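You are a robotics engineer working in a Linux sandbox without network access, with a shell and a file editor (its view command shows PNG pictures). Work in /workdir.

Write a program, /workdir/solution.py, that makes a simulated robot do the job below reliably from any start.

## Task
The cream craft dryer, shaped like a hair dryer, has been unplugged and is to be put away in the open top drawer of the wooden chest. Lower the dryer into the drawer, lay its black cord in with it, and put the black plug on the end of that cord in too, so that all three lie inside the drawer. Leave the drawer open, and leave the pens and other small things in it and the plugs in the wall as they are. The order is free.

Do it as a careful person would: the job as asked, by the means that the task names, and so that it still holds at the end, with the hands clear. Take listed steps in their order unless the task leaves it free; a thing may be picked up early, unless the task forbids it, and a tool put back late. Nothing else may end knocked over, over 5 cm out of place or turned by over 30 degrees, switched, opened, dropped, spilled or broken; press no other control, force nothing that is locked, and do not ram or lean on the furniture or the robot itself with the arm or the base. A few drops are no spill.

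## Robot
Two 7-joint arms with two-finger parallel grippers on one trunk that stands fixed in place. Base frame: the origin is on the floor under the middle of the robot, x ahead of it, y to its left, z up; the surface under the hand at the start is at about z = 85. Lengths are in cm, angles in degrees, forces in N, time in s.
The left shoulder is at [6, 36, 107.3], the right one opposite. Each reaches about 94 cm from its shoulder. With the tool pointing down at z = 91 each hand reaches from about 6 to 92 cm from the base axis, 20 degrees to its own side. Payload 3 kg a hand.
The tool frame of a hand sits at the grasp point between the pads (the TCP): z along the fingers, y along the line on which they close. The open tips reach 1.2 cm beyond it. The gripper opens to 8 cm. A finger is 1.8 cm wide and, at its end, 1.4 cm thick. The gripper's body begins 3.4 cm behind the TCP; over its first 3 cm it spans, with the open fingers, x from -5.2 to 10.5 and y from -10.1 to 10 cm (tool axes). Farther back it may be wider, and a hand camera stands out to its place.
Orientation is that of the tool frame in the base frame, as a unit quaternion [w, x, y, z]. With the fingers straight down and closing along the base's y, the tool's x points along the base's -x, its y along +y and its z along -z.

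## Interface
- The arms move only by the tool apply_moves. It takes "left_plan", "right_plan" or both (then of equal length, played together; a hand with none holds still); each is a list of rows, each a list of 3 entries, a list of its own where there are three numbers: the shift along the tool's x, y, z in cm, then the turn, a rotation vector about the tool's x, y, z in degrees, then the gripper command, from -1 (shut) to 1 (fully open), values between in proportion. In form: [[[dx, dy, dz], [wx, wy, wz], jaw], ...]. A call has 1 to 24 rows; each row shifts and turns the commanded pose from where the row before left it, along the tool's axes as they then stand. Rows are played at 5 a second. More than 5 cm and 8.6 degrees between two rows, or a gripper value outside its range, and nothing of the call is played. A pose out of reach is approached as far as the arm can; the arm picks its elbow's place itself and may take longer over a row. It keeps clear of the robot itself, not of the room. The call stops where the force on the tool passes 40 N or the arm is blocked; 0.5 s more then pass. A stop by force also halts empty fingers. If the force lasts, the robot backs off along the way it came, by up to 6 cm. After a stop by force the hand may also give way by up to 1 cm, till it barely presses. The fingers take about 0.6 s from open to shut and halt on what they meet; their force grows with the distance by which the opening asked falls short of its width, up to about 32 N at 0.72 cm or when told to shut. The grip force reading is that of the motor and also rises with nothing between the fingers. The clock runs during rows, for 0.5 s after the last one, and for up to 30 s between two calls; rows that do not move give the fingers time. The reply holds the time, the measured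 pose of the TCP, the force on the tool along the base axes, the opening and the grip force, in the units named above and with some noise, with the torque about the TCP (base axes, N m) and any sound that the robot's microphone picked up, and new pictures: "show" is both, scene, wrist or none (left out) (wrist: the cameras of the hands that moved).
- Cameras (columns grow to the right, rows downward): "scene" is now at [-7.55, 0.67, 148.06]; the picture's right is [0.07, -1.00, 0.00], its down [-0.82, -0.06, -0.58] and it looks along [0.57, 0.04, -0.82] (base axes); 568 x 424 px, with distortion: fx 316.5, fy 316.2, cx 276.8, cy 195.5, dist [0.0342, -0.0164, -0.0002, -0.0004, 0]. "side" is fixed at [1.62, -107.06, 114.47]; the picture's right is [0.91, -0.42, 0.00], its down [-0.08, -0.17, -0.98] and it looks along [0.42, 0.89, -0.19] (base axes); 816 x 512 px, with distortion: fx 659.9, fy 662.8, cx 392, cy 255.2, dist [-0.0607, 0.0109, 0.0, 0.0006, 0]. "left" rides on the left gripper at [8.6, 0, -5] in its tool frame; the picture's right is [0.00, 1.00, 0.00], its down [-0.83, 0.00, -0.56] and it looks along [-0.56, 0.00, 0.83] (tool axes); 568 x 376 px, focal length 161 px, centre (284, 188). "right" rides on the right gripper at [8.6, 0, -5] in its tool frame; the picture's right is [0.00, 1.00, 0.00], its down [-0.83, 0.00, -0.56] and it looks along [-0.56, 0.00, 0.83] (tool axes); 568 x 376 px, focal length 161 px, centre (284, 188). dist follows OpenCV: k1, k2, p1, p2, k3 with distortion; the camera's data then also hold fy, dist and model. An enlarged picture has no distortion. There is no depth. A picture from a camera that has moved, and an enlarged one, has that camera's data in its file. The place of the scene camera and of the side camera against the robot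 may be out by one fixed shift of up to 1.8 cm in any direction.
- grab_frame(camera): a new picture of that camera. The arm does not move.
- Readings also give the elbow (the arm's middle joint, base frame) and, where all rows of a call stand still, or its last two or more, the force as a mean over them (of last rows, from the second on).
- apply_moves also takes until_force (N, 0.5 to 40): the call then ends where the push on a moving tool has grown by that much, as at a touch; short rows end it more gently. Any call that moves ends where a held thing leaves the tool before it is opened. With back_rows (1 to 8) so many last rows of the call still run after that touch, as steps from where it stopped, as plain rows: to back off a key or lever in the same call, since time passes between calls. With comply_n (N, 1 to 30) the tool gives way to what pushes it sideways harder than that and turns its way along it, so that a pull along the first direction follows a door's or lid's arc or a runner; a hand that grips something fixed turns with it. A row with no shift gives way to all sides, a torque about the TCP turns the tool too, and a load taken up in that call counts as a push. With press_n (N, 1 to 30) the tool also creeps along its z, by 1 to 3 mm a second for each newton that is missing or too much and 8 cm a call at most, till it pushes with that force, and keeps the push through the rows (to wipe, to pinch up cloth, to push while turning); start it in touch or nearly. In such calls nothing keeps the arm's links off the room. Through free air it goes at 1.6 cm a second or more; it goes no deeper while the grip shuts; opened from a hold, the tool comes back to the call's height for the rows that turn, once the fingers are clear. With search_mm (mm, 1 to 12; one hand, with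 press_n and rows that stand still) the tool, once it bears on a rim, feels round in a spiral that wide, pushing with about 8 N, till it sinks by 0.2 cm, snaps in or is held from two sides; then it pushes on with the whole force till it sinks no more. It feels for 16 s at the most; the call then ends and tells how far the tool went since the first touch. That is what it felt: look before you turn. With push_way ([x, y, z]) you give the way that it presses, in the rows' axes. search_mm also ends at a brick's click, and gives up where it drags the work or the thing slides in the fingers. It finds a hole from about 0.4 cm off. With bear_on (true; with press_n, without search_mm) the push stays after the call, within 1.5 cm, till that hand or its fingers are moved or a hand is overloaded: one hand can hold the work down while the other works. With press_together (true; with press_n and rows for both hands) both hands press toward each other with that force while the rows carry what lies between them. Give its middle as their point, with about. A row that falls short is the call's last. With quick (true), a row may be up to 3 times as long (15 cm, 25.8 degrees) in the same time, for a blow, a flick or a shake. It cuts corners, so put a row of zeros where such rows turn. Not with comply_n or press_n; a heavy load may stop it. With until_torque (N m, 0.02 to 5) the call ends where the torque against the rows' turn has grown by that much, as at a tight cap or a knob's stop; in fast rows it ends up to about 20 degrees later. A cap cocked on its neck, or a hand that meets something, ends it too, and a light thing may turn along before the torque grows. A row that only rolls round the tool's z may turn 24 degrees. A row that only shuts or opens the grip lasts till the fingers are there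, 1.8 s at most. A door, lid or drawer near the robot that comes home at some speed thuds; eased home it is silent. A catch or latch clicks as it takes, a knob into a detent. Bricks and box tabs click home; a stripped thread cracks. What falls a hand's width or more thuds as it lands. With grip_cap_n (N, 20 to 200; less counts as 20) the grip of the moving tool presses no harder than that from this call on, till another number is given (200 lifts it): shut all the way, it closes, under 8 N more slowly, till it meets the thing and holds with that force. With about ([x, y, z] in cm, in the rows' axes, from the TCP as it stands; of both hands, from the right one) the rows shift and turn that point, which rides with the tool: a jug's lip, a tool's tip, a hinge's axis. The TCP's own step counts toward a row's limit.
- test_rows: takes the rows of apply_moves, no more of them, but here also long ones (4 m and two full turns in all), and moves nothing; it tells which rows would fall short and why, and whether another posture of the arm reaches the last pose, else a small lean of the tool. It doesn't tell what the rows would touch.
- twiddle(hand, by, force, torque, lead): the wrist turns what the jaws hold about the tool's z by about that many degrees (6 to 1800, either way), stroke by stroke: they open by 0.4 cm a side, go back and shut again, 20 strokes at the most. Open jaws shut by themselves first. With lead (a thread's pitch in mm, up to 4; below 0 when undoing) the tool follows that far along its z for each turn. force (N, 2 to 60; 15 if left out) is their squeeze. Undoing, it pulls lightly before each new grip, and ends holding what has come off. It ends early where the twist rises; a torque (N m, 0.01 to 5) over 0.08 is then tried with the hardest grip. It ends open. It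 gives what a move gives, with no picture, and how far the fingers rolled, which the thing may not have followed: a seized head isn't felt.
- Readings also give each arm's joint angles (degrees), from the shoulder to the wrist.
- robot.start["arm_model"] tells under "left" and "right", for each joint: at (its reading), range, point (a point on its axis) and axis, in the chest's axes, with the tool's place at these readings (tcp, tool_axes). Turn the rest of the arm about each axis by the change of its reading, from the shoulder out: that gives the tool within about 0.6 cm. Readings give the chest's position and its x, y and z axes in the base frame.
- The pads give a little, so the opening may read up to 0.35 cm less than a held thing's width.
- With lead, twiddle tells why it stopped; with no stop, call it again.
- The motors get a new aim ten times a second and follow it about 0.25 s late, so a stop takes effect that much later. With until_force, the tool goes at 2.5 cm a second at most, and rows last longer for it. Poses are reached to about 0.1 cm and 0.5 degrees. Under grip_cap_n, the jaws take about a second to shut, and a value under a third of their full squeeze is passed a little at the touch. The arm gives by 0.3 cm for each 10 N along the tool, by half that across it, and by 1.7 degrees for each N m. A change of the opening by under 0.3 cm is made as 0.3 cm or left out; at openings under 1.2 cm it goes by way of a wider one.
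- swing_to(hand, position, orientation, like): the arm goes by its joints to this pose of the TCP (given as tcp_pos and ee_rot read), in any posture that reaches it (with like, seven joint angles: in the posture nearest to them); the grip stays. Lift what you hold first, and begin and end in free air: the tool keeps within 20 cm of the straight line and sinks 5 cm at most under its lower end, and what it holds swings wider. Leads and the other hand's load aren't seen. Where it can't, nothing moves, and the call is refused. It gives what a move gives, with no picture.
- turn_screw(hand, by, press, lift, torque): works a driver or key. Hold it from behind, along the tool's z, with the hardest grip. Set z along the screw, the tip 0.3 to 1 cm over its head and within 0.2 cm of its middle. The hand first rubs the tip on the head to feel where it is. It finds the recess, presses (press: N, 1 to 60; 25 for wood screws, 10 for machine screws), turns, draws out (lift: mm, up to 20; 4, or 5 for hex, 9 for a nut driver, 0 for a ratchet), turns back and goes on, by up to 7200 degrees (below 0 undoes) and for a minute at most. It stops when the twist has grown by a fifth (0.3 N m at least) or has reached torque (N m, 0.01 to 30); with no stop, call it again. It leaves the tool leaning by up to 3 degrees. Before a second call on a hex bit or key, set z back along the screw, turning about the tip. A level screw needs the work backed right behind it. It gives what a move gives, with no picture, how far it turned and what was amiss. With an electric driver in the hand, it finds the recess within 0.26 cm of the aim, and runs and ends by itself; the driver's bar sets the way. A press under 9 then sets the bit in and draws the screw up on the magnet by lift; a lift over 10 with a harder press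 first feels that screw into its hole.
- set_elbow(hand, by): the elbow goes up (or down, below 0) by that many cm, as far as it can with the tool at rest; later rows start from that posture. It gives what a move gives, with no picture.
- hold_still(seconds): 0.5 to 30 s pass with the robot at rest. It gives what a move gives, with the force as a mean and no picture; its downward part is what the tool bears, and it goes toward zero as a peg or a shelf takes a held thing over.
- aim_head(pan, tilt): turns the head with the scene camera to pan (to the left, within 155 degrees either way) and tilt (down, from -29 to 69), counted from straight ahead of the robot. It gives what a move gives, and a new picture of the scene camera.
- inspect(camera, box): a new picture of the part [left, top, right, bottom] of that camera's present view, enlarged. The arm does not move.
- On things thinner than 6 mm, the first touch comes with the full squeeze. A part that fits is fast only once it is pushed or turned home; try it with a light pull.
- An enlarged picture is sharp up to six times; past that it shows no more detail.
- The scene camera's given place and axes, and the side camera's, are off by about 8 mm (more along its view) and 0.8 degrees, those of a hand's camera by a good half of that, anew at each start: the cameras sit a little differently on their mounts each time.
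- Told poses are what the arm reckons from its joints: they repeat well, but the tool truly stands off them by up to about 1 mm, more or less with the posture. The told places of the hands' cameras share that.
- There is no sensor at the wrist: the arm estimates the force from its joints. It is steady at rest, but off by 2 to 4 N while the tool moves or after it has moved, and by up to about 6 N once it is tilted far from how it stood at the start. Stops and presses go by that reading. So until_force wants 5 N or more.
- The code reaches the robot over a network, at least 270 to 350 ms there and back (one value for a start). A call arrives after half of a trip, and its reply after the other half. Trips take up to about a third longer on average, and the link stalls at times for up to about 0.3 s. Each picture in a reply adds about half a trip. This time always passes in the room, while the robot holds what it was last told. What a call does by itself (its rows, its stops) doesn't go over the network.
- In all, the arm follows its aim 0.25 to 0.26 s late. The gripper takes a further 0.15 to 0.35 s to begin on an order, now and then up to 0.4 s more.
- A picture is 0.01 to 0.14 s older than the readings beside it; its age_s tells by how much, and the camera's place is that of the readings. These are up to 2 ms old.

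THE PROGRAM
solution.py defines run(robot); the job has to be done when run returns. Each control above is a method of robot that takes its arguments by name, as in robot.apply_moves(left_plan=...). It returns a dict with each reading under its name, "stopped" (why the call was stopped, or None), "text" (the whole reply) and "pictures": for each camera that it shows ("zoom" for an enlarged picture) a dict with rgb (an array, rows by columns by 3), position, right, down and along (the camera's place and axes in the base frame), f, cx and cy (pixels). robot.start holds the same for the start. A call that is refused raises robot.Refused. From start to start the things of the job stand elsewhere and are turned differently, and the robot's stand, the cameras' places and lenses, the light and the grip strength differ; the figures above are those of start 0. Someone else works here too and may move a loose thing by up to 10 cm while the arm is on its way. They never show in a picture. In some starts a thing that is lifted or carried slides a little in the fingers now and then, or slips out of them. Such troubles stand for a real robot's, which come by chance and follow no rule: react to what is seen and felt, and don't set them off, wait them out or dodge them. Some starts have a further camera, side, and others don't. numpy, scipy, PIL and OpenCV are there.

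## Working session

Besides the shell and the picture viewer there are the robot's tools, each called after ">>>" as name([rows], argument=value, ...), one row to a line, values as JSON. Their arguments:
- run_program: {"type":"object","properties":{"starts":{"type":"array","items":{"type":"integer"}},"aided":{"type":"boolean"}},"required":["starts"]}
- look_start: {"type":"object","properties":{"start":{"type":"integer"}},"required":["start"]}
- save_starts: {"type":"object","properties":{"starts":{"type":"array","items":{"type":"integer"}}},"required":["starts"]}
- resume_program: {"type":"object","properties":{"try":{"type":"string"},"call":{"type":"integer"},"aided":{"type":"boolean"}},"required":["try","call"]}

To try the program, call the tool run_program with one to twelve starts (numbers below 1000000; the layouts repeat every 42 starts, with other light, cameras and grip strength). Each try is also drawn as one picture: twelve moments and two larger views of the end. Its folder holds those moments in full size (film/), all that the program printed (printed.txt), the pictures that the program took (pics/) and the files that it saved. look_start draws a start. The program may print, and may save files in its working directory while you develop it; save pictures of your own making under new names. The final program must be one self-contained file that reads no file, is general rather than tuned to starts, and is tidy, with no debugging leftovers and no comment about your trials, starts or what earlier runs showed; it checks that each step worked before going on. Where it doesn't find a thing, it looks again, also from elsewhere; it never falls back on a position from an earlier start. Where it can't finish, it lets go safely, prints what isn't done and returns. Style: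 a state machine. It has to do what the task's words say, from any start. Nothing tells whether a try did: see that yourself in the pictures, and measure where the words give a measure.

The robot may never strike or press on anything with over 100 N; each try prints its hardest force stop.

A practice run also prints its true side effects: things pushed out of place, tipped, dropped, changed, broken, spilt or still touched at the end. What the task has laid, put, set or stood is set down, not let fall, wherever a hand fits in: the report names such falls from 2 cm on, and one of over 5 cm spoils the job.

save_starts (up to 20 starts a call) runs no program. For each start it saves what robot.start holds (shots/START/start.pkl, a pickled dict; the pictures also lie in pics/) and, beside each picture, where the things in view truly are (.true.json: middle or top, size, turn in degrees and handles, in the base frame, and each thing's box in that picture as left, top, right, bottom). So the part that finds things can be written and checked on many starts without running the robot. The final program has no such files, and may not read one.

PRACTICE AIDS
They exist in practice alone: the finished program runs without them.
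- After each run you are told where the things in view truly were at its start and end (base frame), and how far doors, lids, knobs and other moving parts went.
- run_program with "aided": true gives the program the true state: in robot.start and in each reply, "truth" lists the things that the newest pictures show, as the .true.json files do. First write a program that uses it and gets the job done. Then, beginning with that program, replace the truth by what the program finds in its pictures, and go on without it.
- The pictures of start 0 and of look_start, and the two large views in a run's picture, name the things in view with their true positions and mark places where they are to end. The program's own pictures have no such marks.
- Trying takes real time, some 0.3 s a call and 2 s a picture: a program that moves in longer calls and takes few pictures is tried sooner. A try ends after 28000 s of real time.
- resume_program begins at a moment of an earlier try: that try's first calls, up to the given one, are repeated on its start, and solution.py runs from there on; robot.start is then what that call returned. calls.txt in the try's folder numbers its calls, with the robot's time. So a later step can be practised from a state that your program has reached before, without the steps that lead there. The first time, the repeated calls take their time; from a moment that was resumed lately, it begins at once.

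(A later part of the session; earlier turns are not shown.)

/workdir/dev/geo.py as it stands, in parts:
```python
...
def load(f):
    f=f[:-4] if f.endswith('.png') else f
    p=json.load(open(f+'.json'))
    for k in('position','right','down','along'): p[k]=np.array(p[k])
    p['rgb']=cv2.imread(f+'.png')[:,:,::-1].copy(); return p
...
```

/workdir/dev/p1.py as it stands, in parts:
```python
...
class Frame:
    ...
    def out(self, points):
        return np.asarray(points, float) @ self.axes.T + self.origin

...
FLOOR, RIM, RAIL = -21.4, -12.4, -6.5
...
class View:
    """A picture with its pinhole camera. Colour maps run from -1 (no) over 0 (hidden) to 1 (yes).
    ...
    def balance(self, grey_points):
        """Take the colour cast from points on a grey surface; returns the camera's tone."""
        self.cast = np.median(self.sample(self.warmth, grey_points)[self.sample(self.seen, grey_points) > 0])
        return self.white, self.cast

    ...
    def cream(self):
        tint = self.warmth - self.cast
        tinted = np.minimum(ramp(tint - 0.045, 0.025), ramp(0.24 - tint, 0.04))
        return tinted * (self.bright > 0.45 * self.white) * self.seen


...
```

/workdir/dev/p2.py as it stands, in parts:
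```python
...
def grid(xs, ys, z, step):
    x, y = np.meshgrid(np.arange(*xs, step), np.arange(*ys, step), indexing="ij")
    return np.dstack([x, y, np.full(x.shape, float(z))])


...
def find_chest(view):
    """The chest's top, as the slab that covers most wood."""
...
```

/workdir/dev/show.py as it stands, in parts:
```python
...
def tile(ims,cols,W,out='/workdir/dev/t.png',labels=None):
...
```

```bash
cd /workdir/dev; cat p3.py; cat dbg.py; cat mk.sh logs.sh
```

```text
# ---------------------------------------------------------------- the arms' reach and room

# A pose is [x, y, z, yaw, forward lean, leftward lean]; with all angles 0 the fingers point
# straight down and close along y. A lean moves the fingertips that way from under the wrist.
OUTWARD = {"left": 1, "right": -1}
YAW_RANGE = {"left": (-200, 60), "right": (-90, 200)}
UPPER_ARM, FOREARM, LONGEST_REACH = 32.7, 39.3, 70.5
HAND_SPHERES = np.array([(0, y, -6.6, 3.2) for y in (-7, -3.5, 0, 3.5, 7)]
                        + [(x, y, -4.4, 1.0) for x in (-1.8, 1.8) for y in (-9, -6, 6, 9)]
                        + [(8.6, 0, -5, 2.0), (6, 0, -8, 2.0), (-3, 0, -8, 2.5), (0, -5, -13, 3.5)]
                        + [(0, 0, z, 4.5) for z in (-13, -17, -21, -25)])


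def pose_at(position, yaw=0.0, forward=0.0, leftward=0.0):
    return np.array([*position, yaw, forward, leftward], float)


def tool_at(pose):
    return Frame(pose[:3], turn(pose[5], -pose[4]) @ turn(z=pose[3]) @ np.diag([-1.0, 1, -1]))


def shifted(pose, shift):
    return pose_at(pose[:3] + shift, *pose[3:])


def backed(pose, distance):
    return shifted(pose, -distance * tool_at(pose).axes[:, 2])


def arm_spheres(side, pose):
    """Spheres (x, y, z, radius) round the hand and forearm, and the wrist's distance from the shoulder."""
    tool, shoulder = tool_at(pose), np.array([6, 36 * OUTWARD[side], 107.3])
    fingers, ahead = tool.axes[:, 2], tool.origin - shoulder
    for _ in range(4):
        offset = unit(ahead - (ahead @ fingers) * fingers)
        wrist = tool.origin - 20.7 * fingers - 8.8 * offset
        reach, line = np.linalg.norm(wrist - shoulder), unit(wrist - shoulder)
        rise = unit(UP - line[2] * line)
        along = min((UPPER_ARM ** 2 - FOREARM ** 2 + reach ** 2) / (2 * reach), UPPER_ARM)
        elbow = shoulder + along * line + np.sqrt(UPPER_ARM ** 2 - along ** 2) * rise
        forearm = unit(wrist - elbow)
        ahead = forearm - 0.215 * unit(rise - (rise @ forearm) * forearm)
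    inward = np.cross(fingers, offset) * OUTWARD[side]
    links = [(*wrist, 5.3), (*(wrist + 4.4 * offset), 5.0), (*(wrist + 8 * inward), 4.5)]
    links += [(*(wrist - back * forearm), 6.0) for back in (7, 14, 21, 28)]
    hand = np.column_stack([tool.out(HAND_SPHERES[:, :3]), HAND_SPHERES[:, 3]])
    return np.vstack([hand, links]), reach


class Block:
    """An obstacle: a box in some frame, widened all round its z axis by a radius."""

    def __init__(self, frame, xs, ys, zs, radius=0.0):
        limits = np.array([xs, ys, zs], float)
        self.frame, self.radius = frame, radius
        self.middle, self.half = limits.mean(axis=1), np.ptp(limits, axis=1) / 2

    def distance(self, points):
        gap = np.maximum(np.abs(self.frame.into(points) - self.middle) - self.half, 0)
        return np.hypot(np.maximum(np.hypot(gap[:, 0], gap[:, 1]) - self.radius, 0), gap[:, 2])


def chest_blocks(chest, opening):
    width = (-TOP_HALF_WIDTH, TOP_HALF_WIDTH)
    return [Block(chest, (0, TOP_DEPTH), width, (-TOP_THICKNESS, 0)),
            Block(chest, (TOP_DEPTH, TOP_DEPTH + 20), width, (0, 60)),
            Block(chest, (-opening - FRONT_THICKNESS, -opening - 0.9), width, (FLOOR, -TOP_THICKNESS)),
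            Block(chest, (-opening - FRONT_THICKNESS, -opening), width, (FLOOR, RAIL)),
            Block(chest, (-opening, 0), (DRAWER_HALF_WIDTH, DRAWER_HALF_WIDTH + 2), (FLOOR, RAIL)),
            Block(chest, (-opening, 0), (-DRAWER_HALF_WIDTH - 2, -DRAWER_HALF_WIDTH), (FLOOR, RAIL))]


def lamp_blocks(lamp):
    """The lamp's shade, arm and pole, with room to spare, as it is only seen from afar."""
    return [Block(lamp, (-22, -20), (0, 0), (29, 48), 10), Block(lamp, (-20, 4), (0, 0), (26, 48), 4),
            Block(lamp, (0, 4), (0, 0), (0, 30), 4)]


def handle_block(dryer):
    return Block(dryer, (-5.1, -1.7), (-14, -4), (-2.6, 0.2))


def barrel_block(dryer):
    return Block(dryer, (-3.5, 4.1), (0, 0), (-BARREL_RADIUS, BARREL_RADIUS), BARREL_RADIUS)


def crowding(side, path, blocks, wanted=1.5):
    """0 if the arm reaches all along a path and keeps the wanted room from the blocks, else more."""
    poses = [path[0]] + [pose for a, b in zip(path, path[1:]) for pose in np.linspace(a, b, 4)[1:]]
    spheres, reaches = zip(*(arm_spheres(side, pose) for pose in poses))
    spheres = np.vstack(spheres)
    room = np.array([(block.distance(spheres[:, :3]) - spheres[:, 3]).min() for block in blocks])
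    return (np.maximum(wanted - room, 0) ** 2).sum() + 5 * max(max(reaches) - LONGEST_REACH, 0)


def grip_yaws(side, closing):
    """The yaws at which a hand closes along a direction."""
    low, high = YAW_RANGE[side]
    return np.arange((heading(closing) - 90 - low) % 180 + low, high, 180)


# ---------------------------------------------------------------- moving and looking

FULL_OPENING = 8.0


class Arms:
    """Moves the hands through poses and keeps the latest readings."""

    def __init__(self, robot):
        self.robot, self.reading = robot, robot.start
        self.opening = {side: FULL_OPENING for side in OUTWARD}

    def tool(self, side):
        w, x, y, z = self.reading[side + "_ee_rot"]
        return Frame(self.reading[side + "_tcp_pos"], Rotation.from_quat([x, y, z, w]).as_matrix())

    def pose(self, side):
        tool = self.tool(side)
        fingers = tool.axes[:, 2]
        lean = np.degrees(np.arccos(np.clip(-fingers[2], -1, 1)))
        forward, leftward = lean * fingers[:2] / max(np.hypot(*fingers[:2]), 1e-9)
        low = np.mean(YAW_RANGE[side]) - 180
        yaw = (heading(-turn(leftward, -forward).T @ tool.axes[:, 0]) - low) % 360 + low
        return pose_at(tool.origin, yaw, forward, leftward)

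    def width(self, side):
        return self.reading[side + "_width"]

    def holds(self, side, thinnest):
        return self.opening[side] == 0 and self.width(side) > thinnest

    def move(self, step=4.0, guard=None, **paths):
        """Take hands through their poses together, step cm a row; False if a stop cut that short.

        With guard, the move ends where the push on a hand has grown by so many newtons.
        """
        ways = np.array([np.vstack([self.pose(side), path]) for side, path in paths.items()]).swapaxes(0, 1)
        poses = []
        for start, end in zip(ways, ways[1:]):
            shift, swing = (np.linalg.norm(part, axis=1).max() for part in np.split(end - start, 2, axis=1))
            poses += list(np.linspace(start, end, int(max(shift / step, swing / 7.5)) + 2)[1:])
        plans = {}
        for index, side in enumerate(paths):
            frames = [self.tool(side)] + [tool_at(pose[index]) for pose in poses]
            plans[side + "_plan"] = [[a.into(b.origin).tolist(),
                                      Rotation.from_matrix(a.axes.T @ b.axes).as_rotvec(degrees=True).tolist(),
                                      2 * self.opening[side] / FULL_OPENING - 1] for a, b in zip(frames, frames[1:])]
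        options = {"until_force": guard} if guard else {}
        for first in range(0, len(poses), 24):
            rows = {name: plan[first:first + 24] for name, plan in plans.items()}
            self.reading = self.robot.apply_moves(**rows, **options)
            if self.reading["stopped"]:
                return False
        return True

    def grip(self, **openings):
        self.opening.update(openings)
        rows = {side + "_plan": [[[0, 0, 0], [0, 0, 0], 2 * opening / FULL_OPENING - 1]] * 2
                for side, opening in openings.items()}
        self.reading = self.robot.apply_moves(**rows)


class Eyes:
    """Takes pictures, with what has been learnt of each camera's true place and tone."""

    def __init__(self, robot, arms):
        self.robot, self.arms = robot, arms
        self.correction = {camera: np.zeros(3) for camera in ("scene", "left", "right")}
        self.tone = {}

    def picture(self, camera):
        return self.robot.grab_frame(camera=camera)["pictures"][camera]

    def view(self, camera, picture=None):
        shift, hidden = self.correction[camera], []
        if camera != "scene":
            tool, opening = self.arms.tool(camera), self.arms.width(camera)
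            shift = tool.axes @ shift
            hidden = [tool.out(part) for part in (PALM, finger(1, opening), finger(-1, opening))]
        return View(picture or self.picture(camera), shift, hidden, self.tone.get(camera))

    def close_up(self, camera, view, point, radius):
        """An enlarged view of what lies within radius of a point in the camera's present view."""
        half = max(radius * view.focal / view.depth(point), 20)
        corners = np.clip(view.project(point) + [[-half], [half]], 0, view.shape[::-1])
        zoom = self.robot.inspect(camera=camera, box=[int(c) for c in corners.flat])["pictures"]["zoom"]
        rgb = cv2.resize(zoom["rgb"], None, fx=0.5, fy=0.5, interpolation=cv2.INTER_AREA)
        halved = {name: zoom[name] / 2 for name in ("f", "fy", "cx", "cy") if name in zoom}
        return self.view(camera, dict(zoom, rgb=rgb, **halved))

    def calibrate_hand(self, side):
        pictures = [self.robot.start["pictures"][side], self.picture(side)]
        self.correction[side] = pad_correction(pictures, self.arms.tool(side))


# ======== development wrapper (not part of the final program)
import pickle, traceback, time
LOG=open('log.txt','w')
def say(*a): print(*a,file=LOG); LOG.flush()
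HOME={'pencil0':(39.4,-7.8,-99),'pencil1':(40.5,31.2,-121),'eraser0':(51.9,-17.1,-91),'eraser1':(60.8,42,-61),'marker pen':(50.4,4.4,-88),'art brush':(61.3,18.5,-89),'highlighter':(61.1,-5.3,-95)}
class Spy:
    def __init__(s,robot): s.r=robot; s.start=robot.start; s.Refused=robot.Refused; s.T={}; s.take(robot.start); s.n=0
    def take(s,o):
        for t in o.get('truth',[]):
            n=t['name']
            if n in('pencil','eraser'): n+=str(int(t['centre'][1]>19))
            s.T[n]=t
    def __getattr__(s,n):
        def f(**k):
            o=getattr(s.r,n)(**k); s.take(o); s.n+=1; s.t=o.get('t',0)
            if o.get('stopped') and not('as was asked' in o['stopped'] and k.get('until_force')==6):
                say('  STOP',s.n,o['t'],o['stopped'][:60],*[(h[0],(np.array(o[h+'_tcp_pos'])-OO()).round(1).tolist(),o[h+'_ft_force'],o[h+'_width']) for h in('left','right') if h+'_plan' in k])
            return o
        return f
def OO(): return J.chest.origin if J.chest else np.zeros(3)
def rel(p): return '('+' '.join('%.1f'%v for v in p[:3]-OO())+'|'+' '.join('%.0f'%v for v in p[3:])+')'
def wrap(name,after):
    f=getattr(Job,name)
    def g(self,*a,**k):
        r=f(self,*a,**k); after(self,r,*a); return r
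    setattr(Job,name,g)
SEQ=[]; VIEWS=[]
for st in State:
    if st is not State.END: wrap(st.name.lower(),lambda j,r,st=st:SEQ.append(f'{st.name}@{j.robot.n}'))
def closed(j,r,thing,grasp):
    t=j.robot.T.get('craft dryer'+(' plug' if thing=='plug' else '')); e=''
    if t: e=(grasp[:3]-(np.array(t['centre'])+(turn(z=t['yaw'])@[-.1,5.1,.3] if thing=='dryer' else 0))).round(1)
    say(' ',thing,rel(grasp),'off',e,'w',j.arms.width(HAND[thing]),'' if r else 'MISSED')
wrap('close_on',closed)
wrap('overview',lambda j,r:VIEWS.append((r,j.chest,j.opening,dict(j.robot.T))))
_lg=Job.let_go
def lg(j,side):
    if j.arms.pose(side)[2]<80: say('  release',side,rel(j.arms.pose(side)),j.arms.width(side),'gate %.0f'%(j.routes['plug' if side=='left' else 'dryer'][1][0]-OO()[0]))
    return _lg(j,side)
Job.let_go=lg
def run(robot):
    global J
    J=Job(Spy(robot))
    try: J.run()
    except Exception: say(traceback.format_exc()); raise
    finally:
        T=J.robot.T; s=''
        if T:
            O=np.array(T['top craft chest drawer inside']['top'])-[49.2,10,63.6]; s='chest err %s'%(OO()-O-[55,10,85]).round(1)[:2]
            for n,t in T.items():
                c=np.array(t.get('centre',[0,0,0]))-O
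                if n in HOME:
                    d=np.hypot(*(c[:2]-HOME[n][:2])); a=(t['yaw']-HOME[n][2]+90)%180-90
                    if d>.25 or abs(a)>1: s+=f' MOVED {n} {d:.1f} {a:.0f};'
                elif n=='craft dryer cord': s+=f" cordtop {t['top_z']};"
                elif 'craft dryer' in n: s+=f" {n[-5:]} z{c[2]:.1f} t{t['tilt']};"
        say(' '.join(SEQ),'t=%.0f'%J.robot.t); say(s,'OUTSIDE' if J.outside else 'ok',*J.outside)
        pickle.dump([([(h,{k:(np.clip(v,0,255).astype(np.uint8) if k=='rgb' else v) for k,v in w.__dict__.items() if k not in('bright','warmth')}) for h,w in r],c.origin,c.axes,o,t) for r,c,o,t in VIEWS],open('views.pkl','wb'))
#!/bin/bash
cd /workdir/dev; cat p1.py p2.py p3.py p4.py $1 > ../solution.py; python3 -m py_compile ../solution.py && rm -rf ../__pycache__
#!/bin/bash
cd /workdir; for d in runs/$1_start*; do echo "== $d"; cat $d/log.txt; grep -v '^Done' $d/printed.txt; done
```

```bash
cd /workdir/dev; cat p4.py
```

```text
# ---------------------------------------------------------------- the job

HAND = {"plug": "left", "dryer": "right"}
THINNEST = {"plug": 1.8, "dryer": 5.5}
PARKED = {"left": pose_at((28, 55, 104)), "right": pose_at((28, -55, 104))}
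HEAD_AIMS = ((8, 45), (-12, 45), (28, 45))
FAR, NEAR = 10.0, 4.5
MOST_VISITS = 8


class State(Enum):
    SURVEY = auto()
    TAKE_PLUG = auto()
    TAKE_DRYER = auto()
    CARRY = auto()
    LOWER = auto()
    SET_DOWN = auto()
    CHECK = auto()
    GIVE_UP = auto()
    END = auto()


class Job:
    """The state machine. Each state is the method of the same name and returns the next state."""

    def __init__(self, robot):
        self.robot, self.arms = robot, Arms(robot)
        self.eyes = Eyes(robot, self.arms)
        self.visits = Counter()
        self.outside = {"dryer", "cord", "plug"}
        self.chest = self.opening = self.floor = self.lamp = self.dryer = self.plug = None
        self.blocks, self.routes = [], {}
        self.span = 50.0

    def run(self):
        state = State.SURVEY
        while state is not State.END:
            self.visits[state] += 1
            if self.visits[state] > MOST_VISITS:
                state = State.GIVE_UP
            try:
                state = getattr(self, state.name.lower())()
            except self.robot.Refused as refusal:
                print("A move was refused:", refusal)
                state = State.END if state is State.GIVE_UP else State.GIVE_UP
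        if self.outside:
            print("Not done. Not seen inside the drawer:", ", ".join(sorted(self.outside)))
        else:
            print("Done: the dryer, its cord and its plug lie inside the drawer.")

    # ---- helpers

    def place(self, x, y, z, yaw=0.0, forward=0.0, leftward=0.0):
        """A pose whose position is given in the chest's frame."""
        return pose_at(self.chest.out((x, y, z)), yaw, forward, leftward)

    def held(self):
        return [thing for thing, side in HAND.items() if self.arms.holds(side, THINNEST[thing])]

    def next_state(self):
        for thing, state in (("plug", State.TAKE_PLUG), ("dryer", State.TAKE_DRYER)):
            if thing in self.outside and thing not in self.held():
                return state
        return State.CARRY if self.held() else State.CHECK

    def in_drawer(self, frame, parts):
        x, y, z = self.chest.into(frame.out(np.vstack(parts))).T
        return x.min() > -self.opening - 1.5 and abs(y).max() < DRAWER_HALF_WIDTH + 1.5 and z.max() < RAIL

    def grounds(self, height):
        """Points at a height over the chest's top, and over the drawer's floor."""
        yield self.chest.out(grid((-4, TOP_DEPTH - 6), (-TOP_HALF_WIDTH, TOP_HALF_WIDTH), height, 0.5))
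        yield self.chest.out(grid((-self.opening, DRAWER_LENGTH - self.opening),
                                  (-DRAWER_HALF_WIDTH, DRAWER_HALF_WIDTH), FLOOR + height - 1, 0.5))

    def lookout(self, side, x=-9.0, y=20.0):
        """A pose high over the drawer from which a hand's camera sees the drawer and the top."""
        return self.place(x, y * OUTWARD[side], 23, 0, -18 - 0.8 * x)

    def overview(self):
        """Views from four places over the drawer, as (side, view)."""
        views = []
        for x, left_y, right_y in ((-18, 26, 14), (-6, 14, 26)):
            self.arms.move(left=self.lookout("left", x, left_y), right=self.lookout("right", x, right_y))
            views += [(side, self.eyes.view(side)) for side in OUTWARD]
        return views

    def vantages(self, side):
        """Views of the chest from one place after another, as (camera, view)."""
        yield side, self.eyes.view(side)
        self.arms.move(**{side: self.lookout(side)})
        yield side, self.eyes.view(side)
        self.arms.move(**{side: PARKED[side]})
        yield "scene", self.eyes.view("scene")
        for y in (4, 28):
            self.arms.move(**{side: self.place(-10, y * OUTWARD[side], 23, 0, 5)})
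            yield side, self.eyes.view(side)

    def sight_dryer(self, camera, view):
        for points in self.grounds(5.5):
            dryer = find_dryer(view, points, near=camera != "scene")
            if dryer:
                return dryer
        return None

    def sight_plug(self, camera, view, earlier=()):
        """The plug and the close-ups that it was fitted to: a new one, and earlier ones that still hold."""
        others = [self.dryer.out(part) for part in DRYER] if self.dryer else []
        expected = self.plug.origin if self.plug else None
        for points in self.grounds(2.8):
            for spot in plug_spots(view, points, others, expected):
                newest = [self.eyes.close_up(camera, view, spot, 5.5)]
                for close_ups in ([*earlier[-2:], *newest], newest)[0 if earlier else 1:]:
                    plug = fit_plug(close_ups, spot)
                    if plug:
                        return plug, close_ups
        return None, []

    def approach(self, side, grasp):
        """Waypoints from the hand's pose to FAR from a grasp; wide turns are made in front of the chest."""
        now, hover = self.arms.pose(side), backed(grasp, FAR)
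        if np.linalg.norm(now[:3] - grasp[:3]) < 22 and abs(now[3] - grasp[3]) < 100:
            return [shifted(now, UP * max(hover[2] - now[2], 0)), hover]
        y = np.clip(self.chest.into(hover[:3])[1], -25, 15)
        return [self.place(-10, y, 17, *grasp[3:]), hover]

    def close_on(self, thing, grasp):
        """Go down to a grasp and shut the fingers, unless they meet something well short of it."""
        side = HAND[thing]
        self.arms.move(step=1.0, guard=8, **{side: grasp})
        if np.linalg.norm(self.arms.pose(side)[:3] - grasp[:3]) < 1.3:
            self.arms.grip(**{side: 0})
        return thing in self.held()

    def let_go(self, side):
        """Open a hand and draw it back, clear of the chest."""
        self.arms.grip(**{side: FULL_OPENING})
        pose = self.arms.pose(side)
        x, y, z = self.chest.into(pose[:3])
        if z < 0:
            path = [self.place(min(x, -11), y, height, *pose[3:]) for height in (max(z, -9), 14)]
        else:
            path = [shifted(pose, UP * np.clip(16 - z, 0, 9))]
        self.arms.move(step=3.0, **{side: path})

    # ---- planning

    def plan_plug_grasp(self):
        """Across the plug's level pair of faces, leaning as little as reach and room allow."""
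        across_pins = abs(self.plug.axes[2, 0]) > 0.7
        opening = FULL_OPENING if across_pins else 6.6
        blocks = self.blocks + ([barrel_block(self.dryer), handle_block(self.dryer)] if self.dryer else [])
        options = []
        for yaw, forward, leftward in product(grip_yaws("left", self.plug.axes[:, 2 if across_pins else 0]),
                                              range(0, 46, 5), range(-15, 26, 5)):
            grasp = pose_at(self.plug.origin - 0.7 * UP, yaw, forward, leftward)
            slant = abs(tool_at(grasp).axes[2, 1])
            grasp[2] = max(grasp[2], TOP_HEIGHT + 1.9 + slant * (opening / 2 + 0.5))
            cost = crowding("left", [backed(grasp, FAR), grasp, shifted(grasp, 3 * UP)], blocks, 2.0)
            cost += 3 * slant + 0.02 * np.hypot(forward, leftward)
            cost += 0.002 * (abs(yaw + 70) + abs(yaw - self.arms.pose("left")[3]))
            options.append((cost, grasp))
        return min(options, key=lambda option: option[0])[1], opening

    def plan_dryer_grasp(self):
        """Across the barrel beside the handle, leaning towards the nozzle as it will in the drawer."""
        blocks = self.blocks + [handle_block(self.dryer)]
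        nozzle = unit(self.dryer.axes[:2, 0])
        options = []
        for yaw, forward, leftward in product(grip_yaws("right", (-nozzle[1], nozzle[0])),
                                              range(-6, 44, 4), range(-16, 17, 4)):
            grasp = pose_at(self.dryer.out((0.2, 0, 0)) + 0.3 * UP, yaw, forward, leftward)
            cost = crowding("right", [backed(grasp, FAR), grasp, shifted(grasp, 3 * UP)], blocks)
            cost += 3 * abs(tool_at(grasp).axes[2, 1]) + 0.04 * np.linalg.norm(grasp[4:] - 14 * nozzle)
            cost += 0.01 * abs(yaw - heading(nozzle))
            options.append((cost, grasp))
        return min(options, key=lambda option: option[0])[1]

    def plan_route(self, side, room, wished, height, poses, gates):
        """Waypoints that bring a hand over the edge and down to 4 cm above a free spot of the floor.

        room tells for each floor point how much would be left round the thing if it were laid there,
        poses are the hand's angles to choose from, and gates the places at which to pass the edge.
        """
        points = self.floor[0][::2, ::2].reshape(-1, 3)
        misfit = np.maximum(1.5 - room[::2, ::2].ravel(), 0) ** 2
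        misfit += 0.06 * np.linalg.norm(points[:, :2] - wished, axis=1) + 0.1 * np.maximum(points[:, 1] - wished[1], 0)
        options = []
        for index, (rank, angles) in product(np.argsort(misfit)[:120], enumerate(poses)):
            rest = self.place(*points[index, :2], FLOOR + height, *angles)
            options.append((misfit[index] + 0.05 * rank + 2 * crowding(side, [rest], self.blocks), rest))
        rest = min(options, key=lambda option: option[0])[1]
        x, y, _ = self.chest.into(rest[:3])

        def route(gate):
            stages = ((0, 9.5), (gate, 9), (gate, -7), (x, -10), (x, FLOOR + height + 4))
            return [self.place(stage_x, y, z, *rest[3:]) for stage_x, z in stages]

        return route(min(gates, key=lambda gate: crowding(side, route(gate)[1:], self.blocks) + 0.02 * abs(gate - x)))

    def plan_dryer_route(self):
        """Nozzle to the back and handle to the right, with a hand's width left for the cord's bend."""
        pose = self.arms.pose("right")
        swing = heading(self.chest.axes[:, 0]) - self.heading_in_hand - pose[3]
        yaw = (pose[3] + swing + 90) % 360 - 90
        forward, leftward, _ = turn(z=swing) @ (*pose[4:], 0)
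        angles = [(yaw, np.clip(forward, 6, 16) - less, np.clip(leftward, -8, 8)) for less in (0, 4, 8)]
        footprint = np.zeros((61, 61), np.uint8)
        for part in DRYER:
            cv2.fillConvexPoly(footprint, cv2.convexHull(np.int32(np.rint(30 + 2 * part[:, 1::-1]))), 1)
        room = cv2.erode(self.floor[1], footprint)
        return self.plan_route("right", room, (-6, 22 - DRAWER_HALF_WIDTH), 4.0, angles, range(-10, -17, -1))

    def plan_plug_route(self):
        """To the front left, far enough from the dryer to draw the cord out, and turned as it was found."""
        angles = [(self.arms.pose("left")[3], forward, 0) for forward in (0, -4, -8, -12)]
        wished = (-self.opening / 2 - 2, min(22 - DRAWER_HALF_WIDTH + self.span, DRAWER_HALF_WIDTH - 11))
        return self.plan_route("left", self.floor[1] - 2.2, wished, 2.0, angles, range(-10, -17, -1))

    # ---- states

    def survey(self):
        """Find the chest from afar, then measure it and the free floor of its drawer from above."""
        self.arms.move(**PARKED)
        pan, tilt = HEAD_AIMS[(self.visits[State.SURVEY] - 1) % len(HEAD_AIMS)]
        picture = self.robot.aim_head(pan=pan, tilt=tilt)["pictures"]["scene"]
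        self.chest = rough = find_chest(self.eyes.view("scene", picture))
        if rough is None:
            return State.SURVEY
        self.arms.move(**{side: self.lookout(side) for side in OUTWARD})
        for side in OUTWARD:
            self.eyes.calibrate_hand(side)
        views = self.overview()
        self.chest, self.opening = refine_chest([view for _, view in views], rough)
        if np.linalg.norm(self.chest.origin - rough.origin) > 6:
            return State.SURVEY
        self.eyes.correction["scene"] += self.chest.origin - rough.origin
        scene = self.eyes.view("scene", picture)
        grey = self.chest.out(grid((-15, -2), (-30, 30), FLOOR, 1.0))
        for camera, view in views + [("scene", scene)]:
            self.eyes.tone[camera] = view.balance(grey)
        self.floor = floor_room([view for _, view in views], self.chest, self.opening)
        self.lamp = find_lamp(scene, self.chest)
        self.blocks = chest_blocks(self.chest, self.opening) + (lamp_blocks(self.lamp) if self.lamp else [])
        self.dryer = self.sight_dryer("scene", scene)
        self.arms.move(**PARKED)
        self.plug, _ = self.sight_plug("scene", scene)
        return self.next_state()

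    def take_plug(self):
        """Close in on the plug until two near looks agree with the grasp, then lift it low over the top."""
        if self.plug is None:
            self.plug = next(filter(None, (self.sight_plug(*vantage)[0] for vantage in self.vantages("left"))), None)
        close_ups = []
        for _ in range(4):
            if self.plug is None:
                break
            if self.in_drawer(self.plug, PLUG):
                self.outside.discard("plug")
                return self.next_state()
            grasp, self.arms.opening["left"] = self.plan_plug_grasp()
            aimed = self.plug.origin
            self.arms.move(left=self.approach("left", grasp))
            self.plug, close_ups = self.sight_plug("left", self.eyes.view("left"), close_ups)
            if self.plug is None or np.linalg.norm(self.plug.origin - aimed) > 3.5:
                continue
            grasp = shifted(grasp, self.plug.origin - aimed)
            self.arms.move(step=2.0, left=backed(grasp, NEAR))
            self.plug, close_ups = self.sight_plug("left", self.eyes.view("left"), close_ups)
            if self.plug is None or len(close_ups) < 2:
                continue
            final, self.arms.opening["left"] = self.plan_plug_grasp()
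            if np.linalg.norm(final[:3] - grasp[:3]) > 2 or np.linalg.norm(final[3:] - grasp[3:]) > 25:
                continue
            self.arms.move(step=2.0, left=backed(final, NEAR))
            self.plug = None
            if self.close_on("plug", final) and self.lift_plug():
                return self.next_state()
            break
        self.let_go("left")
        return State.TAKE_PLUG

    def lift_plug(self):
        """Lift it away from the edges and wait with it just over the top, clear of the lamp."""
        grasp = self.arms.pose("left")
        inward = np.clip(self.chest.out((11, 14, 0)) - grasp[:3], -4, 4) * (1, 1, 0)
        path = [shifted(grasp, 0.3 * inward + UP), shifted(grasp, inward + 3.5 * UP)]
        waits = [self.place(9, y, 6, grasp[3]) for y in (16, 14, 12, 10)]
        wait = min(waits, key=lambda pose: crowding("left", [path[-1], pose], self.blocks))
        return self.arms.move(step=1.5, left=path) and self.arms.move(step=2.5, left=wait) and "plug" in self.held()

    def take_dryer(self):
        """Close in on the dryer until a near look agrees with the grasp, then lift it low over the top."""
        if self.dryer is None:
            self.dryer = next(filter(None, (self.sight_dryer(*vantage) for vantage in self.vantages("right"))), None)
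        for _ in range(4):
            if self.dryer is None:
                break
            if self.in_drawer(self.dryer, DRYER):
                self.outside.discard("dryer")
                return self.next_state()
            grasp = self.plan_dryer_grasp()
            self.arms.move(right=self.approach("right", grasp))
            self.dryer = self.sight_dryer("right", self.eyes.view("right"))
            if self.dryer is None:
                break
            final = self.plan_dryer_grasp()
            if np.linalg.norm(final[:3] - grasp[:3]) > 3 or np.linalg.norm(final[3:] - grasp[3:]) > 15:
                continue
            self.arms.move(step=2.0, right=backed(final, 6))
            before, self.dryer = self.dryer, self.sight_dryer("right", self.eyes.view("right"))
            if self.dryer is None or np.linalg.norm(self.dryer.out(GRILLE) - before.out(GRILLE), axis=1).max() > 1.2:
                continue
            self.heading_in_hand = heading(self.dryer.axes[:, 0]) - final[3]
            self.dryer = None
            if self.close_on("dryer", final) and self.lift_dryer():
                return self.next_state()
            break
        self.let_go("right")
        return State.TAKE_DRYER

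    def lift_dryer(self):
        """Lift it and turn it the way that it is to lie, still low over the top."""
        grasp = self.arms.pose("right")
        self.routes["dryer"] = route = self.plan_dryer_route()
        lifted = self.chest.into(grasp[:3]) + 3.5 * UP
        wait = self.place(13, self.chest.into(route[0][:3])[1], max(lifted[2], 9.5), *route[0][3:])
        path = [shifted(grasp, (-1, 0, 3)), shifted(grasp, (-3, 0, 3.5)), wait]
        return self.arms.move(step=1.2, right=path) and "dryer" in self.held()

    def follow(self, first, last, step):
        """Take the holding hands along a part of their routes; False if a stop cut that short."""
        paths = {HAND[thing]: self.routes[thing][first:last] for thing in self.held()}
        return self.arms.move(step=step, guard=10, **paths)

    def carry(self):
        """Bring what is held out over the drawer, drawing the cord off the top between the hands."""
        things = self.held()
        if "plug" in things:
            self.routes["plug"] = self.plan_plug_route()
        if self.follow(0, 2, 2.5) and self.held() == things:
            return State.LOWER
        lost = set(things) - set(self.held())
        for thing in lost:
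            self.let_go(HAND[thing])
        if not lost:
            self.slacken()
        return self.next_state()

    def slacken(self):
        """Something pulled on a hand: keep the plug nearer to the dryer from now on."""
        self.span = min(self.span, self.arms.pose("left")[1] - self.arms.pose("right")[1]) - 4
        if "plug" in self.held():
            self.routes["plug"] = self.plan_plug_route()

    def lower(self):
        """Go down past the chest's edge to just above the floor."""
        things = self.held()
        highest = max(self.chest.into(self.arms.pose(HAND[thing])[:3])[2] for thing in things)
        if self.follow(2 if highest > -6.5 else 3, None, 2.0) and self.held() == things:
            return State.SET_DOWN
        lost = set(things) - set(self.held())
        for thing in lost:
            self.let_go(HAND[thing])
        if not lost:
            self.slacken()
        return State.LOWER if self.held() else State.CHECK

    def set_down(self):
        """Lower each thing until it bears on the floor, and only then let go."""
        things = self.held()
        for thing in reversed(things):
            self.arms.move(step=0.5, guard=6, **{HAND[thing]: shifted(self.routes[thing][-1], -5.3 * UP)})
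        for thing in things:
            self.let_go(HAND[thing])
        return State.CHECK

    def check(self):
        views = self.overview()
        self.outside = set()
        self.arms.move(**PARKED)
        return State.END

    def give_up(self):
        """Put down what is held on whatever is under it, and draw the hands clear."""
        for thing in self.held():
            side = HAND[thing]
            pose = self.arms.pose(side)
            self.arms.move(step=0.5, guard=6, **{side: shifted(pose, (TOP_HEIGHT + FLOOR + 1 - pose[2]) * UP)})
            self.let_go(side)
        self.arms.move(**PARKED)
        return State.END


def run(robot):
    Job(robot).run()
```

```bash
cd /workdir/dev; cat show.py t0.py t1.py tile.py; ./logs.sh 020; ls ../runs/020_start0/pics | head -40; head -30 ../runs/020_start0/calls.txt | cut -c1-200
```

```text
import pickle,sys,glob,cv2,numpy as np
def data(s,run='019'): return pickle.load(open(f'/workdir/runs/{run}_start{s}/data.pkl','rb'))
def tile(ims,cols,W,out='/workdir/dev/t.png',labels=None):
    o=[]
    for i,im in enumerate(ims):
        if im.dtype!=np.uint8: im=np.clip(im*127+128,0,255).astype(np.uint8)
        if im.ndim==2: im=np.dstack([im]*3)
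        k=W/im.shape[1]; im=cv2.resize(np.ascontiguousarray(im[:,:,::-1]),(W,int(im.shape[0]*k)),interpolation=cv2.INTER_AREA if k<1 else cv2.INTER_LINEAR)
        if labels: cv2.putText(im,str(labels[i]),(3,14),0,.45,(0,0,255),1)
        o.append(im)
    rows=[]
    for i in range(0,len(o),cols):
        r=o[i:i+cols]; H=max(a.shape[0] for a in r)
        r=[np.vstack([a,np.zeros((H-a.shape[0],W,3),np.uint8)]) for a in r]+[np.zeros((H,W,3),np.uint8)]*(cols-len(r))
        rows.append(np.hstack(r))
    cv2.imwrite(out,np.vstack(rows))
from show import *
exec(open('p1.py').read()+open('p2.py').read())
S=(4,5,6,9,13,16,19,26,30,33)
def tool(o,h): q=o[h+'_ee_rot']; return Frame(o[h+'_tcp_pos'],Rotation.from_quat([*q[1:],q[0]]).as_matrix())
class Run:
    def __init__(s,n):
        s.D=D=data(n); s.n=n; s.O=D['O']
        s.c={h:pad_correction([D['start']['pictures'][h],D['over']['pictures'][h]],tool(D['over'],h)) for h in('left','right')}
        s.T={t['name']:t for k in D if isinstance(D[k],dict) for t in D[k].get('truth',[])}
        s.chest=Frame(s.O+[55,10,85],np.eye(3)); s.dryer=Frame(s.O+[77.2,-10,90.9],np.eye(3))
        s.tone={}; s.shift=0
        s.shift=s.chest.origin-find_chest(s.view('scene','scene')).origin
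        for k,h in(('scene','scene'),('over','left'),('over','right')): s.tone[h]=s.view(k,h).balance(s.chest.out(grid((-15,-2),(-30,30),FLOOR,1)))
    def view(s,k,h,z=None):
        o=s.D[k]; pic=s.D[z]['pictures']['zoom'] if z else o['pictures'][h]
        if z: 
            pic=dict(pic); w=s.__dict__.get('W',284); a=w/pic['rgb'].shape[1]; pic['rgb']=cv2.resize(pic['rgb'],None,fx=a,fy=a,interpolation=cv2.INTER_AREA)
            for q in('f','cx','cy'): pic[q]*=a
        if h=='scene': return View(pic,s.shift,(),s.tone.get(h))
        t=tool(o,h); return View(pic,t.axes@s.c[h],[t.out(p) for p in(PALM,finger(1,8),finger(-1,8))],s.tone.get(h))
def draw(v,parts,im=None,col=(255,0,0)):
    im=(v.rgb-1).clip(0,255).astype(np.uint8) if im is None else im
    for p in parts:
        cv2.polylines(im,[cv2.convexHull((np.clip(v.project(p),-4000,4000)*16).astype(np.int32))],True,col,1,shift=4)
    return im
from t0 import *
import time
ims=[]
def e(F,G): return (F.origin-G.origin).round(1),round(heading(F.axes[:,0]),1)
for n in S:
    r=Run(n); t=time.time(); v=r.view('scene','scene'); v.eye=v.eye-r.shift; c=find_chest(v)
    c2,op=refine_chest([r.view('over','left'),r.view('over','right')],c)
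    v.eye=v.eye+c2.origin-c.origin
    lamp=find_lamp(v,c2); top=c2.out(grid((-3,40),(-42,42),5,.5)); d=find_dryer(v,top,False)
    sp=list(plug_spots(v,c2.out(grid((-3,44),(-44,44),2.8,.5)),[d.out(p) for p in DRYER]+[lamp.out(p) for p in LAMP]))
    print(n,'chest',*e(c,r.chest),*e(c2,r.chest),round(op,1),'lamp',*e(lamp,Frame(r.O+[91,40,85],None)),'dryer',*e(d,r.dryer),'plug',[(s-r.T['craft dryer plug']['centre']).round(1) for s in sp],round(time.time()-t,1))
    for k in 'ABC':
        w=r.view('dryer'+k,'right'); d2=find_dryer(w,top,True); print('    ',k,*e(d2,r.dryer),Rotation.from_matrix(d2.axes).as_rotvec(degrees=True).round(1)[:2],end='')
    print()
    if n in(13,16,33): ims.append(draw(v,[c2.out(p) for p in TOP]+[d.out(p) for p in DRYER]+[lamp.out(p) for p in LAMP]))
tile(ims,3,568)
import sys, cv2, numpy as np
out=sys.argv[1]; cols=int(sys.argv[2]); W=int(sys.argv[3]); fs=sys.argv[4:]
ims=[]
for f in fs:
    im=cv2.imread(f); s=W/im.shape[1]; im=cv2.resize(im,(W,int(im.shape[0]*s)),interpolation=cv2.INTER_AREA if s<1 else cv2.INTER_CUBIC)
    p=f.split('/'); lab=(p[-3].split('_')[-1]+' ' if len(p)>2 else '')+p[-1][:-4]
    cv2.putText(im,lab,(3,14),0,0.45,(0,0,255),1); ims.append(im)
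rows=[]
for i in range(0,len(ims),cols):
    r=ims[i:i+cols]; H=max(a.shape[0] for a in r)
    r=[np.vstack([a,np.zeros((H-a.shape[0],W,3),np.uint8)]) for a in r]
    while len(r)<cols: r.append(np.zeros((H,W,3),np.uint8))
    rows.append(np.hstack(r))
cv2.imwrite(out,np.vstack(rows))
== runs/020_start0
  plug (1.0 4.1 2.3|-70 0 0) off [ 0.  -0.   0.1] w 3.57 
  STOP 68 125.8 stopped in row 7 (right hand): the force on the tool changed ('r', [22.0, -19.9, 6.5], [0.1, 1.5, 1.4], 8.02)
  dryer (22.1 -19.9 6.1|-10 14 -4) off [ 0.1  0.  -0.1] w 7.18 
  release left (-16.0 27.7 -19.0|-70 -12 0) 3.57 gate -16
  release right (-5.9 -18.3 -17.1|0 6 -1) 7.18 gate -10
SURVEY@14 TAKE_PLUG@31 TAKE_DRYER@39 TAKE_DRYER@45 TAKE_DRYER@54 TAKE_DRYER@70 CARRY@71 LOWER@72 SET_DOWN@78 CHECK@85 t=185
chest err [ 0.4 -0. ] dryer z67.2 t0; cordtop 68.1;  plug z65.4 t67; MOVED pencil1 2.1 -5; ok
== runs/020_start13
  STOP 24 45.4 stopped in row 4 (left hand): the force on the tool passed i ('l', [36.0, 31.4, 6.3], [-0.3, -0.1, 0.0], 7.99)
  STOP 27 50.1 stopped in row 3 (left hand): the force on the tool passed i ('l', [32.7, 30.1, 7.2], [2.1, -1.1, 1.9], 7.99)
  STOP 31 57.2 stopped in row 3 (left hand): the arm was blocked (hand on s ('l', [32.7, 30.1, 10.6], [-2.1, -1.8, -0.2], 6.6)
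  STOP 57 107.6 stopped in row 1 (left hand): the force on the tool changed  ('l', [36.2, 32.7, 7.2], [0.0, 0.9, -0.5], 6.6)
  plug (38.9 34.7 4.3|-165 40 25) off [ 6.7 18.1  2.4] w 6.6 MISSED
  STOP 80 143.2 stopped in row 3 (left hand): the force on the tool passed i ('l', [31.0, 13.5, 13.1], [-0.9, 2.2, 1.5], 6.6)
  plug (41.9 -22.7 4.2|-116 35 -15) off [  7.6 -37.    2.3] w 6.6 MISSED
  plug (42.1 -23.0 4.2|-117 35 -15) off [  7.9 -37.2   2.3] w 6.6 MISSED
  plug (41.7 -23.2 3.9|-133 30 -15) off [  7.5 -37.4   2. ] w 6.6 MISSED
SURVEY@13 TAKE_PLUG@38 TAKE_PLUG@59 TAKE_PLUG@71 TAKE_PLUG@90 TAKE_PLUG@97 TAKE_PLUG@109 TAKE_PLUG@121 TAKE_PLUG@133 GIVE_UP@134 t=228
chest err [-0.   0.6] dryer z90.9 t0; cordtop 89.2;  plug z86.9 t31; OUTSIDE plug dryer cord
Not done. Not seen inside the drawer: cord, dryer, plug
== runs/020_start30
  plug (3.2 19.8 1.9|-89 0 15) off [ 0.2 -0.1 -0.4] w 4.57 
  STOP 35 67.6 stopped in row 6 (right hand): the force on the tool changed ('r', [22.3, -19.7, 6.5], [0.7, 2.0, 0.1], 7.99)
  dryer (22.4 -19.6 6.1|-1 14 0) off [ 0.1  0.1 -0.1] w 7.18 
  STOP 37 72.7 stopped in row 9 (right hand): the held thing left the tool; ('r', [16.6, -18.7, 10.9], [-1.5, 2.0, 11.6], 0.0)
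  STOP 45 87.3 stopped in row 7 (right hand): the force on the tool changed ('r', [18.5, -18.8, 6.6], [0.4, 1.1, 2.0], 7.99)
  dryer (18.4 -18.7 6.3|-0 14 0) off [0.  0.1 0.1] w 7.18 
  release left (-15.6 26.8 -18.8|-89 -12 -0) 4.28 gate -16
  STOP 52 124.5 stopped in row 1 (left hand): the force on the tool passed i ('l', [-15.5, 26.7, -18.5], [-0.3, 0.3, 5.1], 7.97)
  release right (-5.8 -17.3 -16.9|-0 6 -0) 7.18 gate -10
SURVEY@13 TAKE_PLUG@27 TAKE_DRYER@39 TAKE_DRYER@47 CARRY@48 LOWER@49 SET_DOWN@55 CHECK@62 t=144
chest err [ 0.2 -0.5] dryer z67.2 t0; cordtop 66.1;  plug z65.8 t97; MOVED pencil1 0.9 -7; ok
== runs/020_start33
  STOP 21 37.3 stopped in row 5 (left hand): the force on the tool changed  ('l', [2.7, -9.5, 3.3], [-1.7, 2.0, 2.8], 6.59)
  plug (2.7 -9.5 2.2|-64 0 0) off [ 0.1 -0.2  0.1] w 3.56 
  dryer (22.2 -20.1 6.3|-0 14 0) off [ 0.  -0.   0.1] w 7.18 
  release left (-15.8 27.6 -18.0|-64 -12 0) 3.56 gate -16
  release right (-5.7 -18.3 -15.5|-0 6 -0) 7.13 gate -10
SURVEY@13 TAKE_PLUG@24 TAKE_DRYER@31 CARRY@32 LOWER@33 SET_DOWN@39 CHECK@46 t=112
chest err [0.3 0.1] dryer z67.2 t0; cordtop 66.1;  plug z65.8 t45; MOVED pencil1 4.8 2; ok
000_left.json
000_left.png
000_right.json
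000_right.png
000_scene.json
000_scene.png
000_side.json
000_side.png
002_scene.json
002_scene.png
004_left.json
004_left.png
005_right.json
005_right.png
008_left.json
008_left.png
009_right.json
009_right.png
011_left.json
011_left.png
012_right.json
012_right.png
015_zoom.json
015_zoom.png
016_zoom.json
016_zoom.png
019_left.json
019_left.png
020_zoom.json
020_zoom.png
022_left.json
022_left.png
023_zoom.json
023_zoom.png
026_left.json
026_left.png
027_zoom.json
027_zoom.png
029_left.json
029_left.png
1 3.0 s apply_moves
2 4.4 s aim_head
3 8.2 s apply_moves
4 8.6 s grab_frame
5 9.1 s grab_frame
6 10.7 s apply_moves
7 11.1 s grab_frame
8 11.6 s grab_frame
9 14.4 s apply_moves
10 14.7 s grab_frame
11 15.2 s grab_frame
12 20.4 s apply_moves
13 20.8 s inspect
14 22.4 s inspect
15 27.7 s apply_moves
16 28.0 s grab_frame
17 28.6 s inspect
18 31.1 s apply_moves
19 31.4 s grab_frame
20 31.9 s inspect
21 37.4 s apply_moves
22 37.7 s grab_frame
23 38.2 s inspect
24 40.9 s apply_moves
25 41.2 s grab_frame
26 41.8 s inspect
27 44.8 s apply_moves
28 47.5 s apply_moves
29 49.1 s apply_moves
30 51.1 s apply_moves
```

```bash
cd /workdir/dev; cat > t7.py <<'EOF'
from t0 import *
import json
def pic(path):
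    d=json.load(open(path+'.json')); d['rgb']=cv2.imread(path+'.png')[:,:,::-1].copy(); return d
ims=[]
for n in (0,13,30,33):
    p=pic(f'../runs/020_start{n}/pics/002_scene'); print({k:v for k,v in p.items() if k!='rgb'}) if n==0 else 0
    v=View(p); c=find_chest(v); v.balance(c.out(grid((-15,-2),(-30,30),FLOOR,1.0)))
    print(n,v.white,v.cast,c.origin)
    ims+= [p['rgb'][40:300,120:470],v.cream()[40:300,120:470]]
tile(ims,4,400)
EOF
python3 t7.py
```

```text
{'position': [-6.36, 1.42, 149.68], 'right': [0.1402, -0.9901, 0.0], 'down': [-0.7006, -0.0992, -0.7066], 'along': [0.6997, 0.099, -0.7076], 'f': 316.5, 'cx': 276.8, 'cy': 195.5, 'fy': 316.2, 'dist': [0.0342, -0.0164, -0.0002, -0.0004, 0], 'model': 'radial', 'age_s': 0.024}
0 163.11276 0.017419491 [55.67055954  8.48451328 85.        ]
13 172.52463 0.049424402 [55.95083135 12.17706263 85.        ]
30 168.22458 0.048791338 [55.05967604  9.14375374 85.        ]
33 163.05626 -0.0491352 [55.39591287  9.06809038 85.        ]
```

View /workdir/dev/t.png

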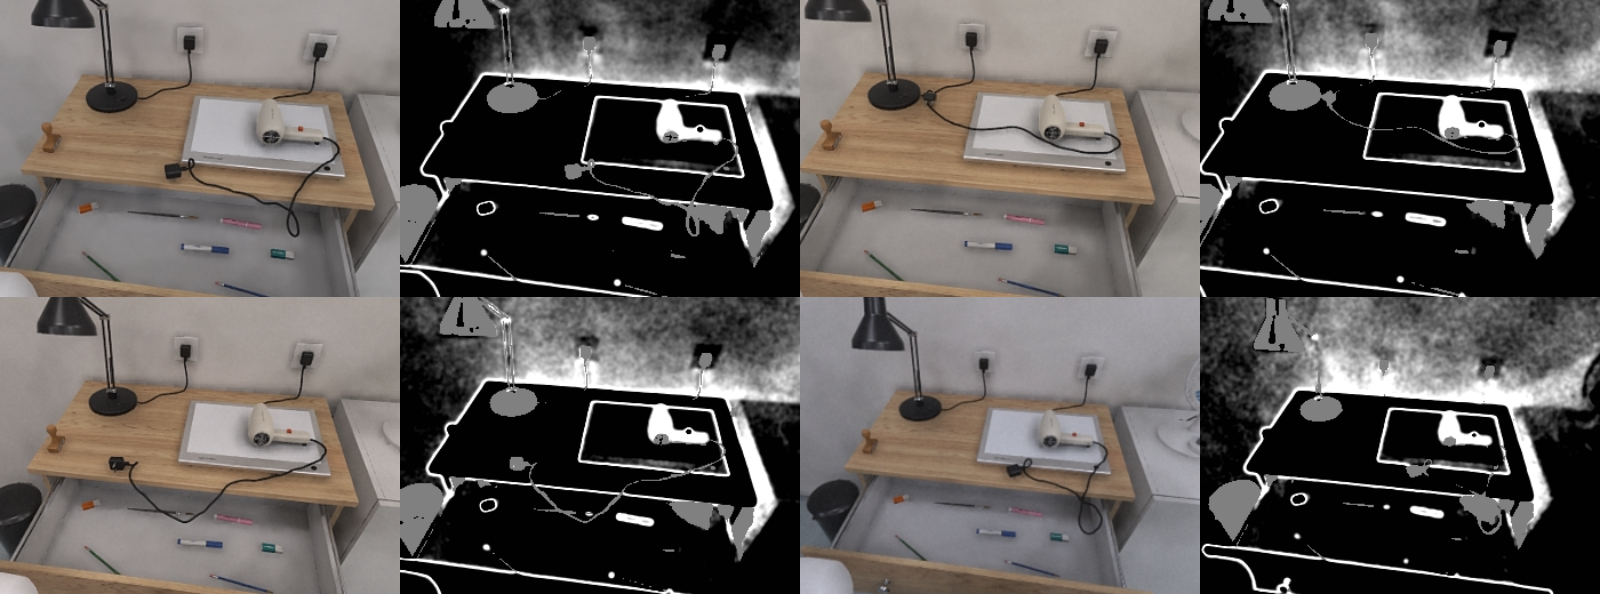

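```bash
cd /workdir/dev; ls ../runs/020_start13/pics/*.png | xargs -n1 basename | tr '\n' ' '; P=../runs/020_start13/pics; python3 tile.py t.png 6 270 $(ls $P/*zoom.png | sed -n '1,4p;22,41p')
```

```text
000_left.png 000_right.png 000_scene.png 000_side.png 002_scene.png 004_left.png 005_right.png 008_left.png 009_right.png 012_left.png 013_right.png 016_zoom.png 019_left.png 020_zoom.png 022_left.png 023_zoom.png 027_left.png 028_zoom.png 031_left.png 032_zoom.png 034_left.png 035_zoom.png 037_zoom.png 040_left.png 041_zoom.png 043_left.png 044_zoom.png 050_left.png 051_zoom.png 055_left.png 056_zoom.png 060_left.png 061_zoom.png 064_left.png 065_zoom.png 067_left.png 068_zoom.png 074_left.png 075_zoom.png 076_zoom.png 081_left.png 082_zoom.png 084_left.png 085_zoom.png 089_left.png 090_zoom.png 093_left.png 094_zoom.png 096_left.png 097_zoom.png 100_left.png 101_zoom.png 102_zoom.png 105_left.png 106_zoom.png 107_zoom.png 108_zoom.png 112_left.png 113_zoom.png 114_zoom.png 117_left.png 120_left.png 121_zoom.png 123_left.png 124_zoom.png 127_left.png 128_zoom.png 133_left.png 134_zoom.png 137_left.png 138_zoom.png 140_left.png 141_zoom.png 146_left.png 147_zoom.png 150_left.png 151_zoom.png 153_left.png 154_zoom.png 
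```

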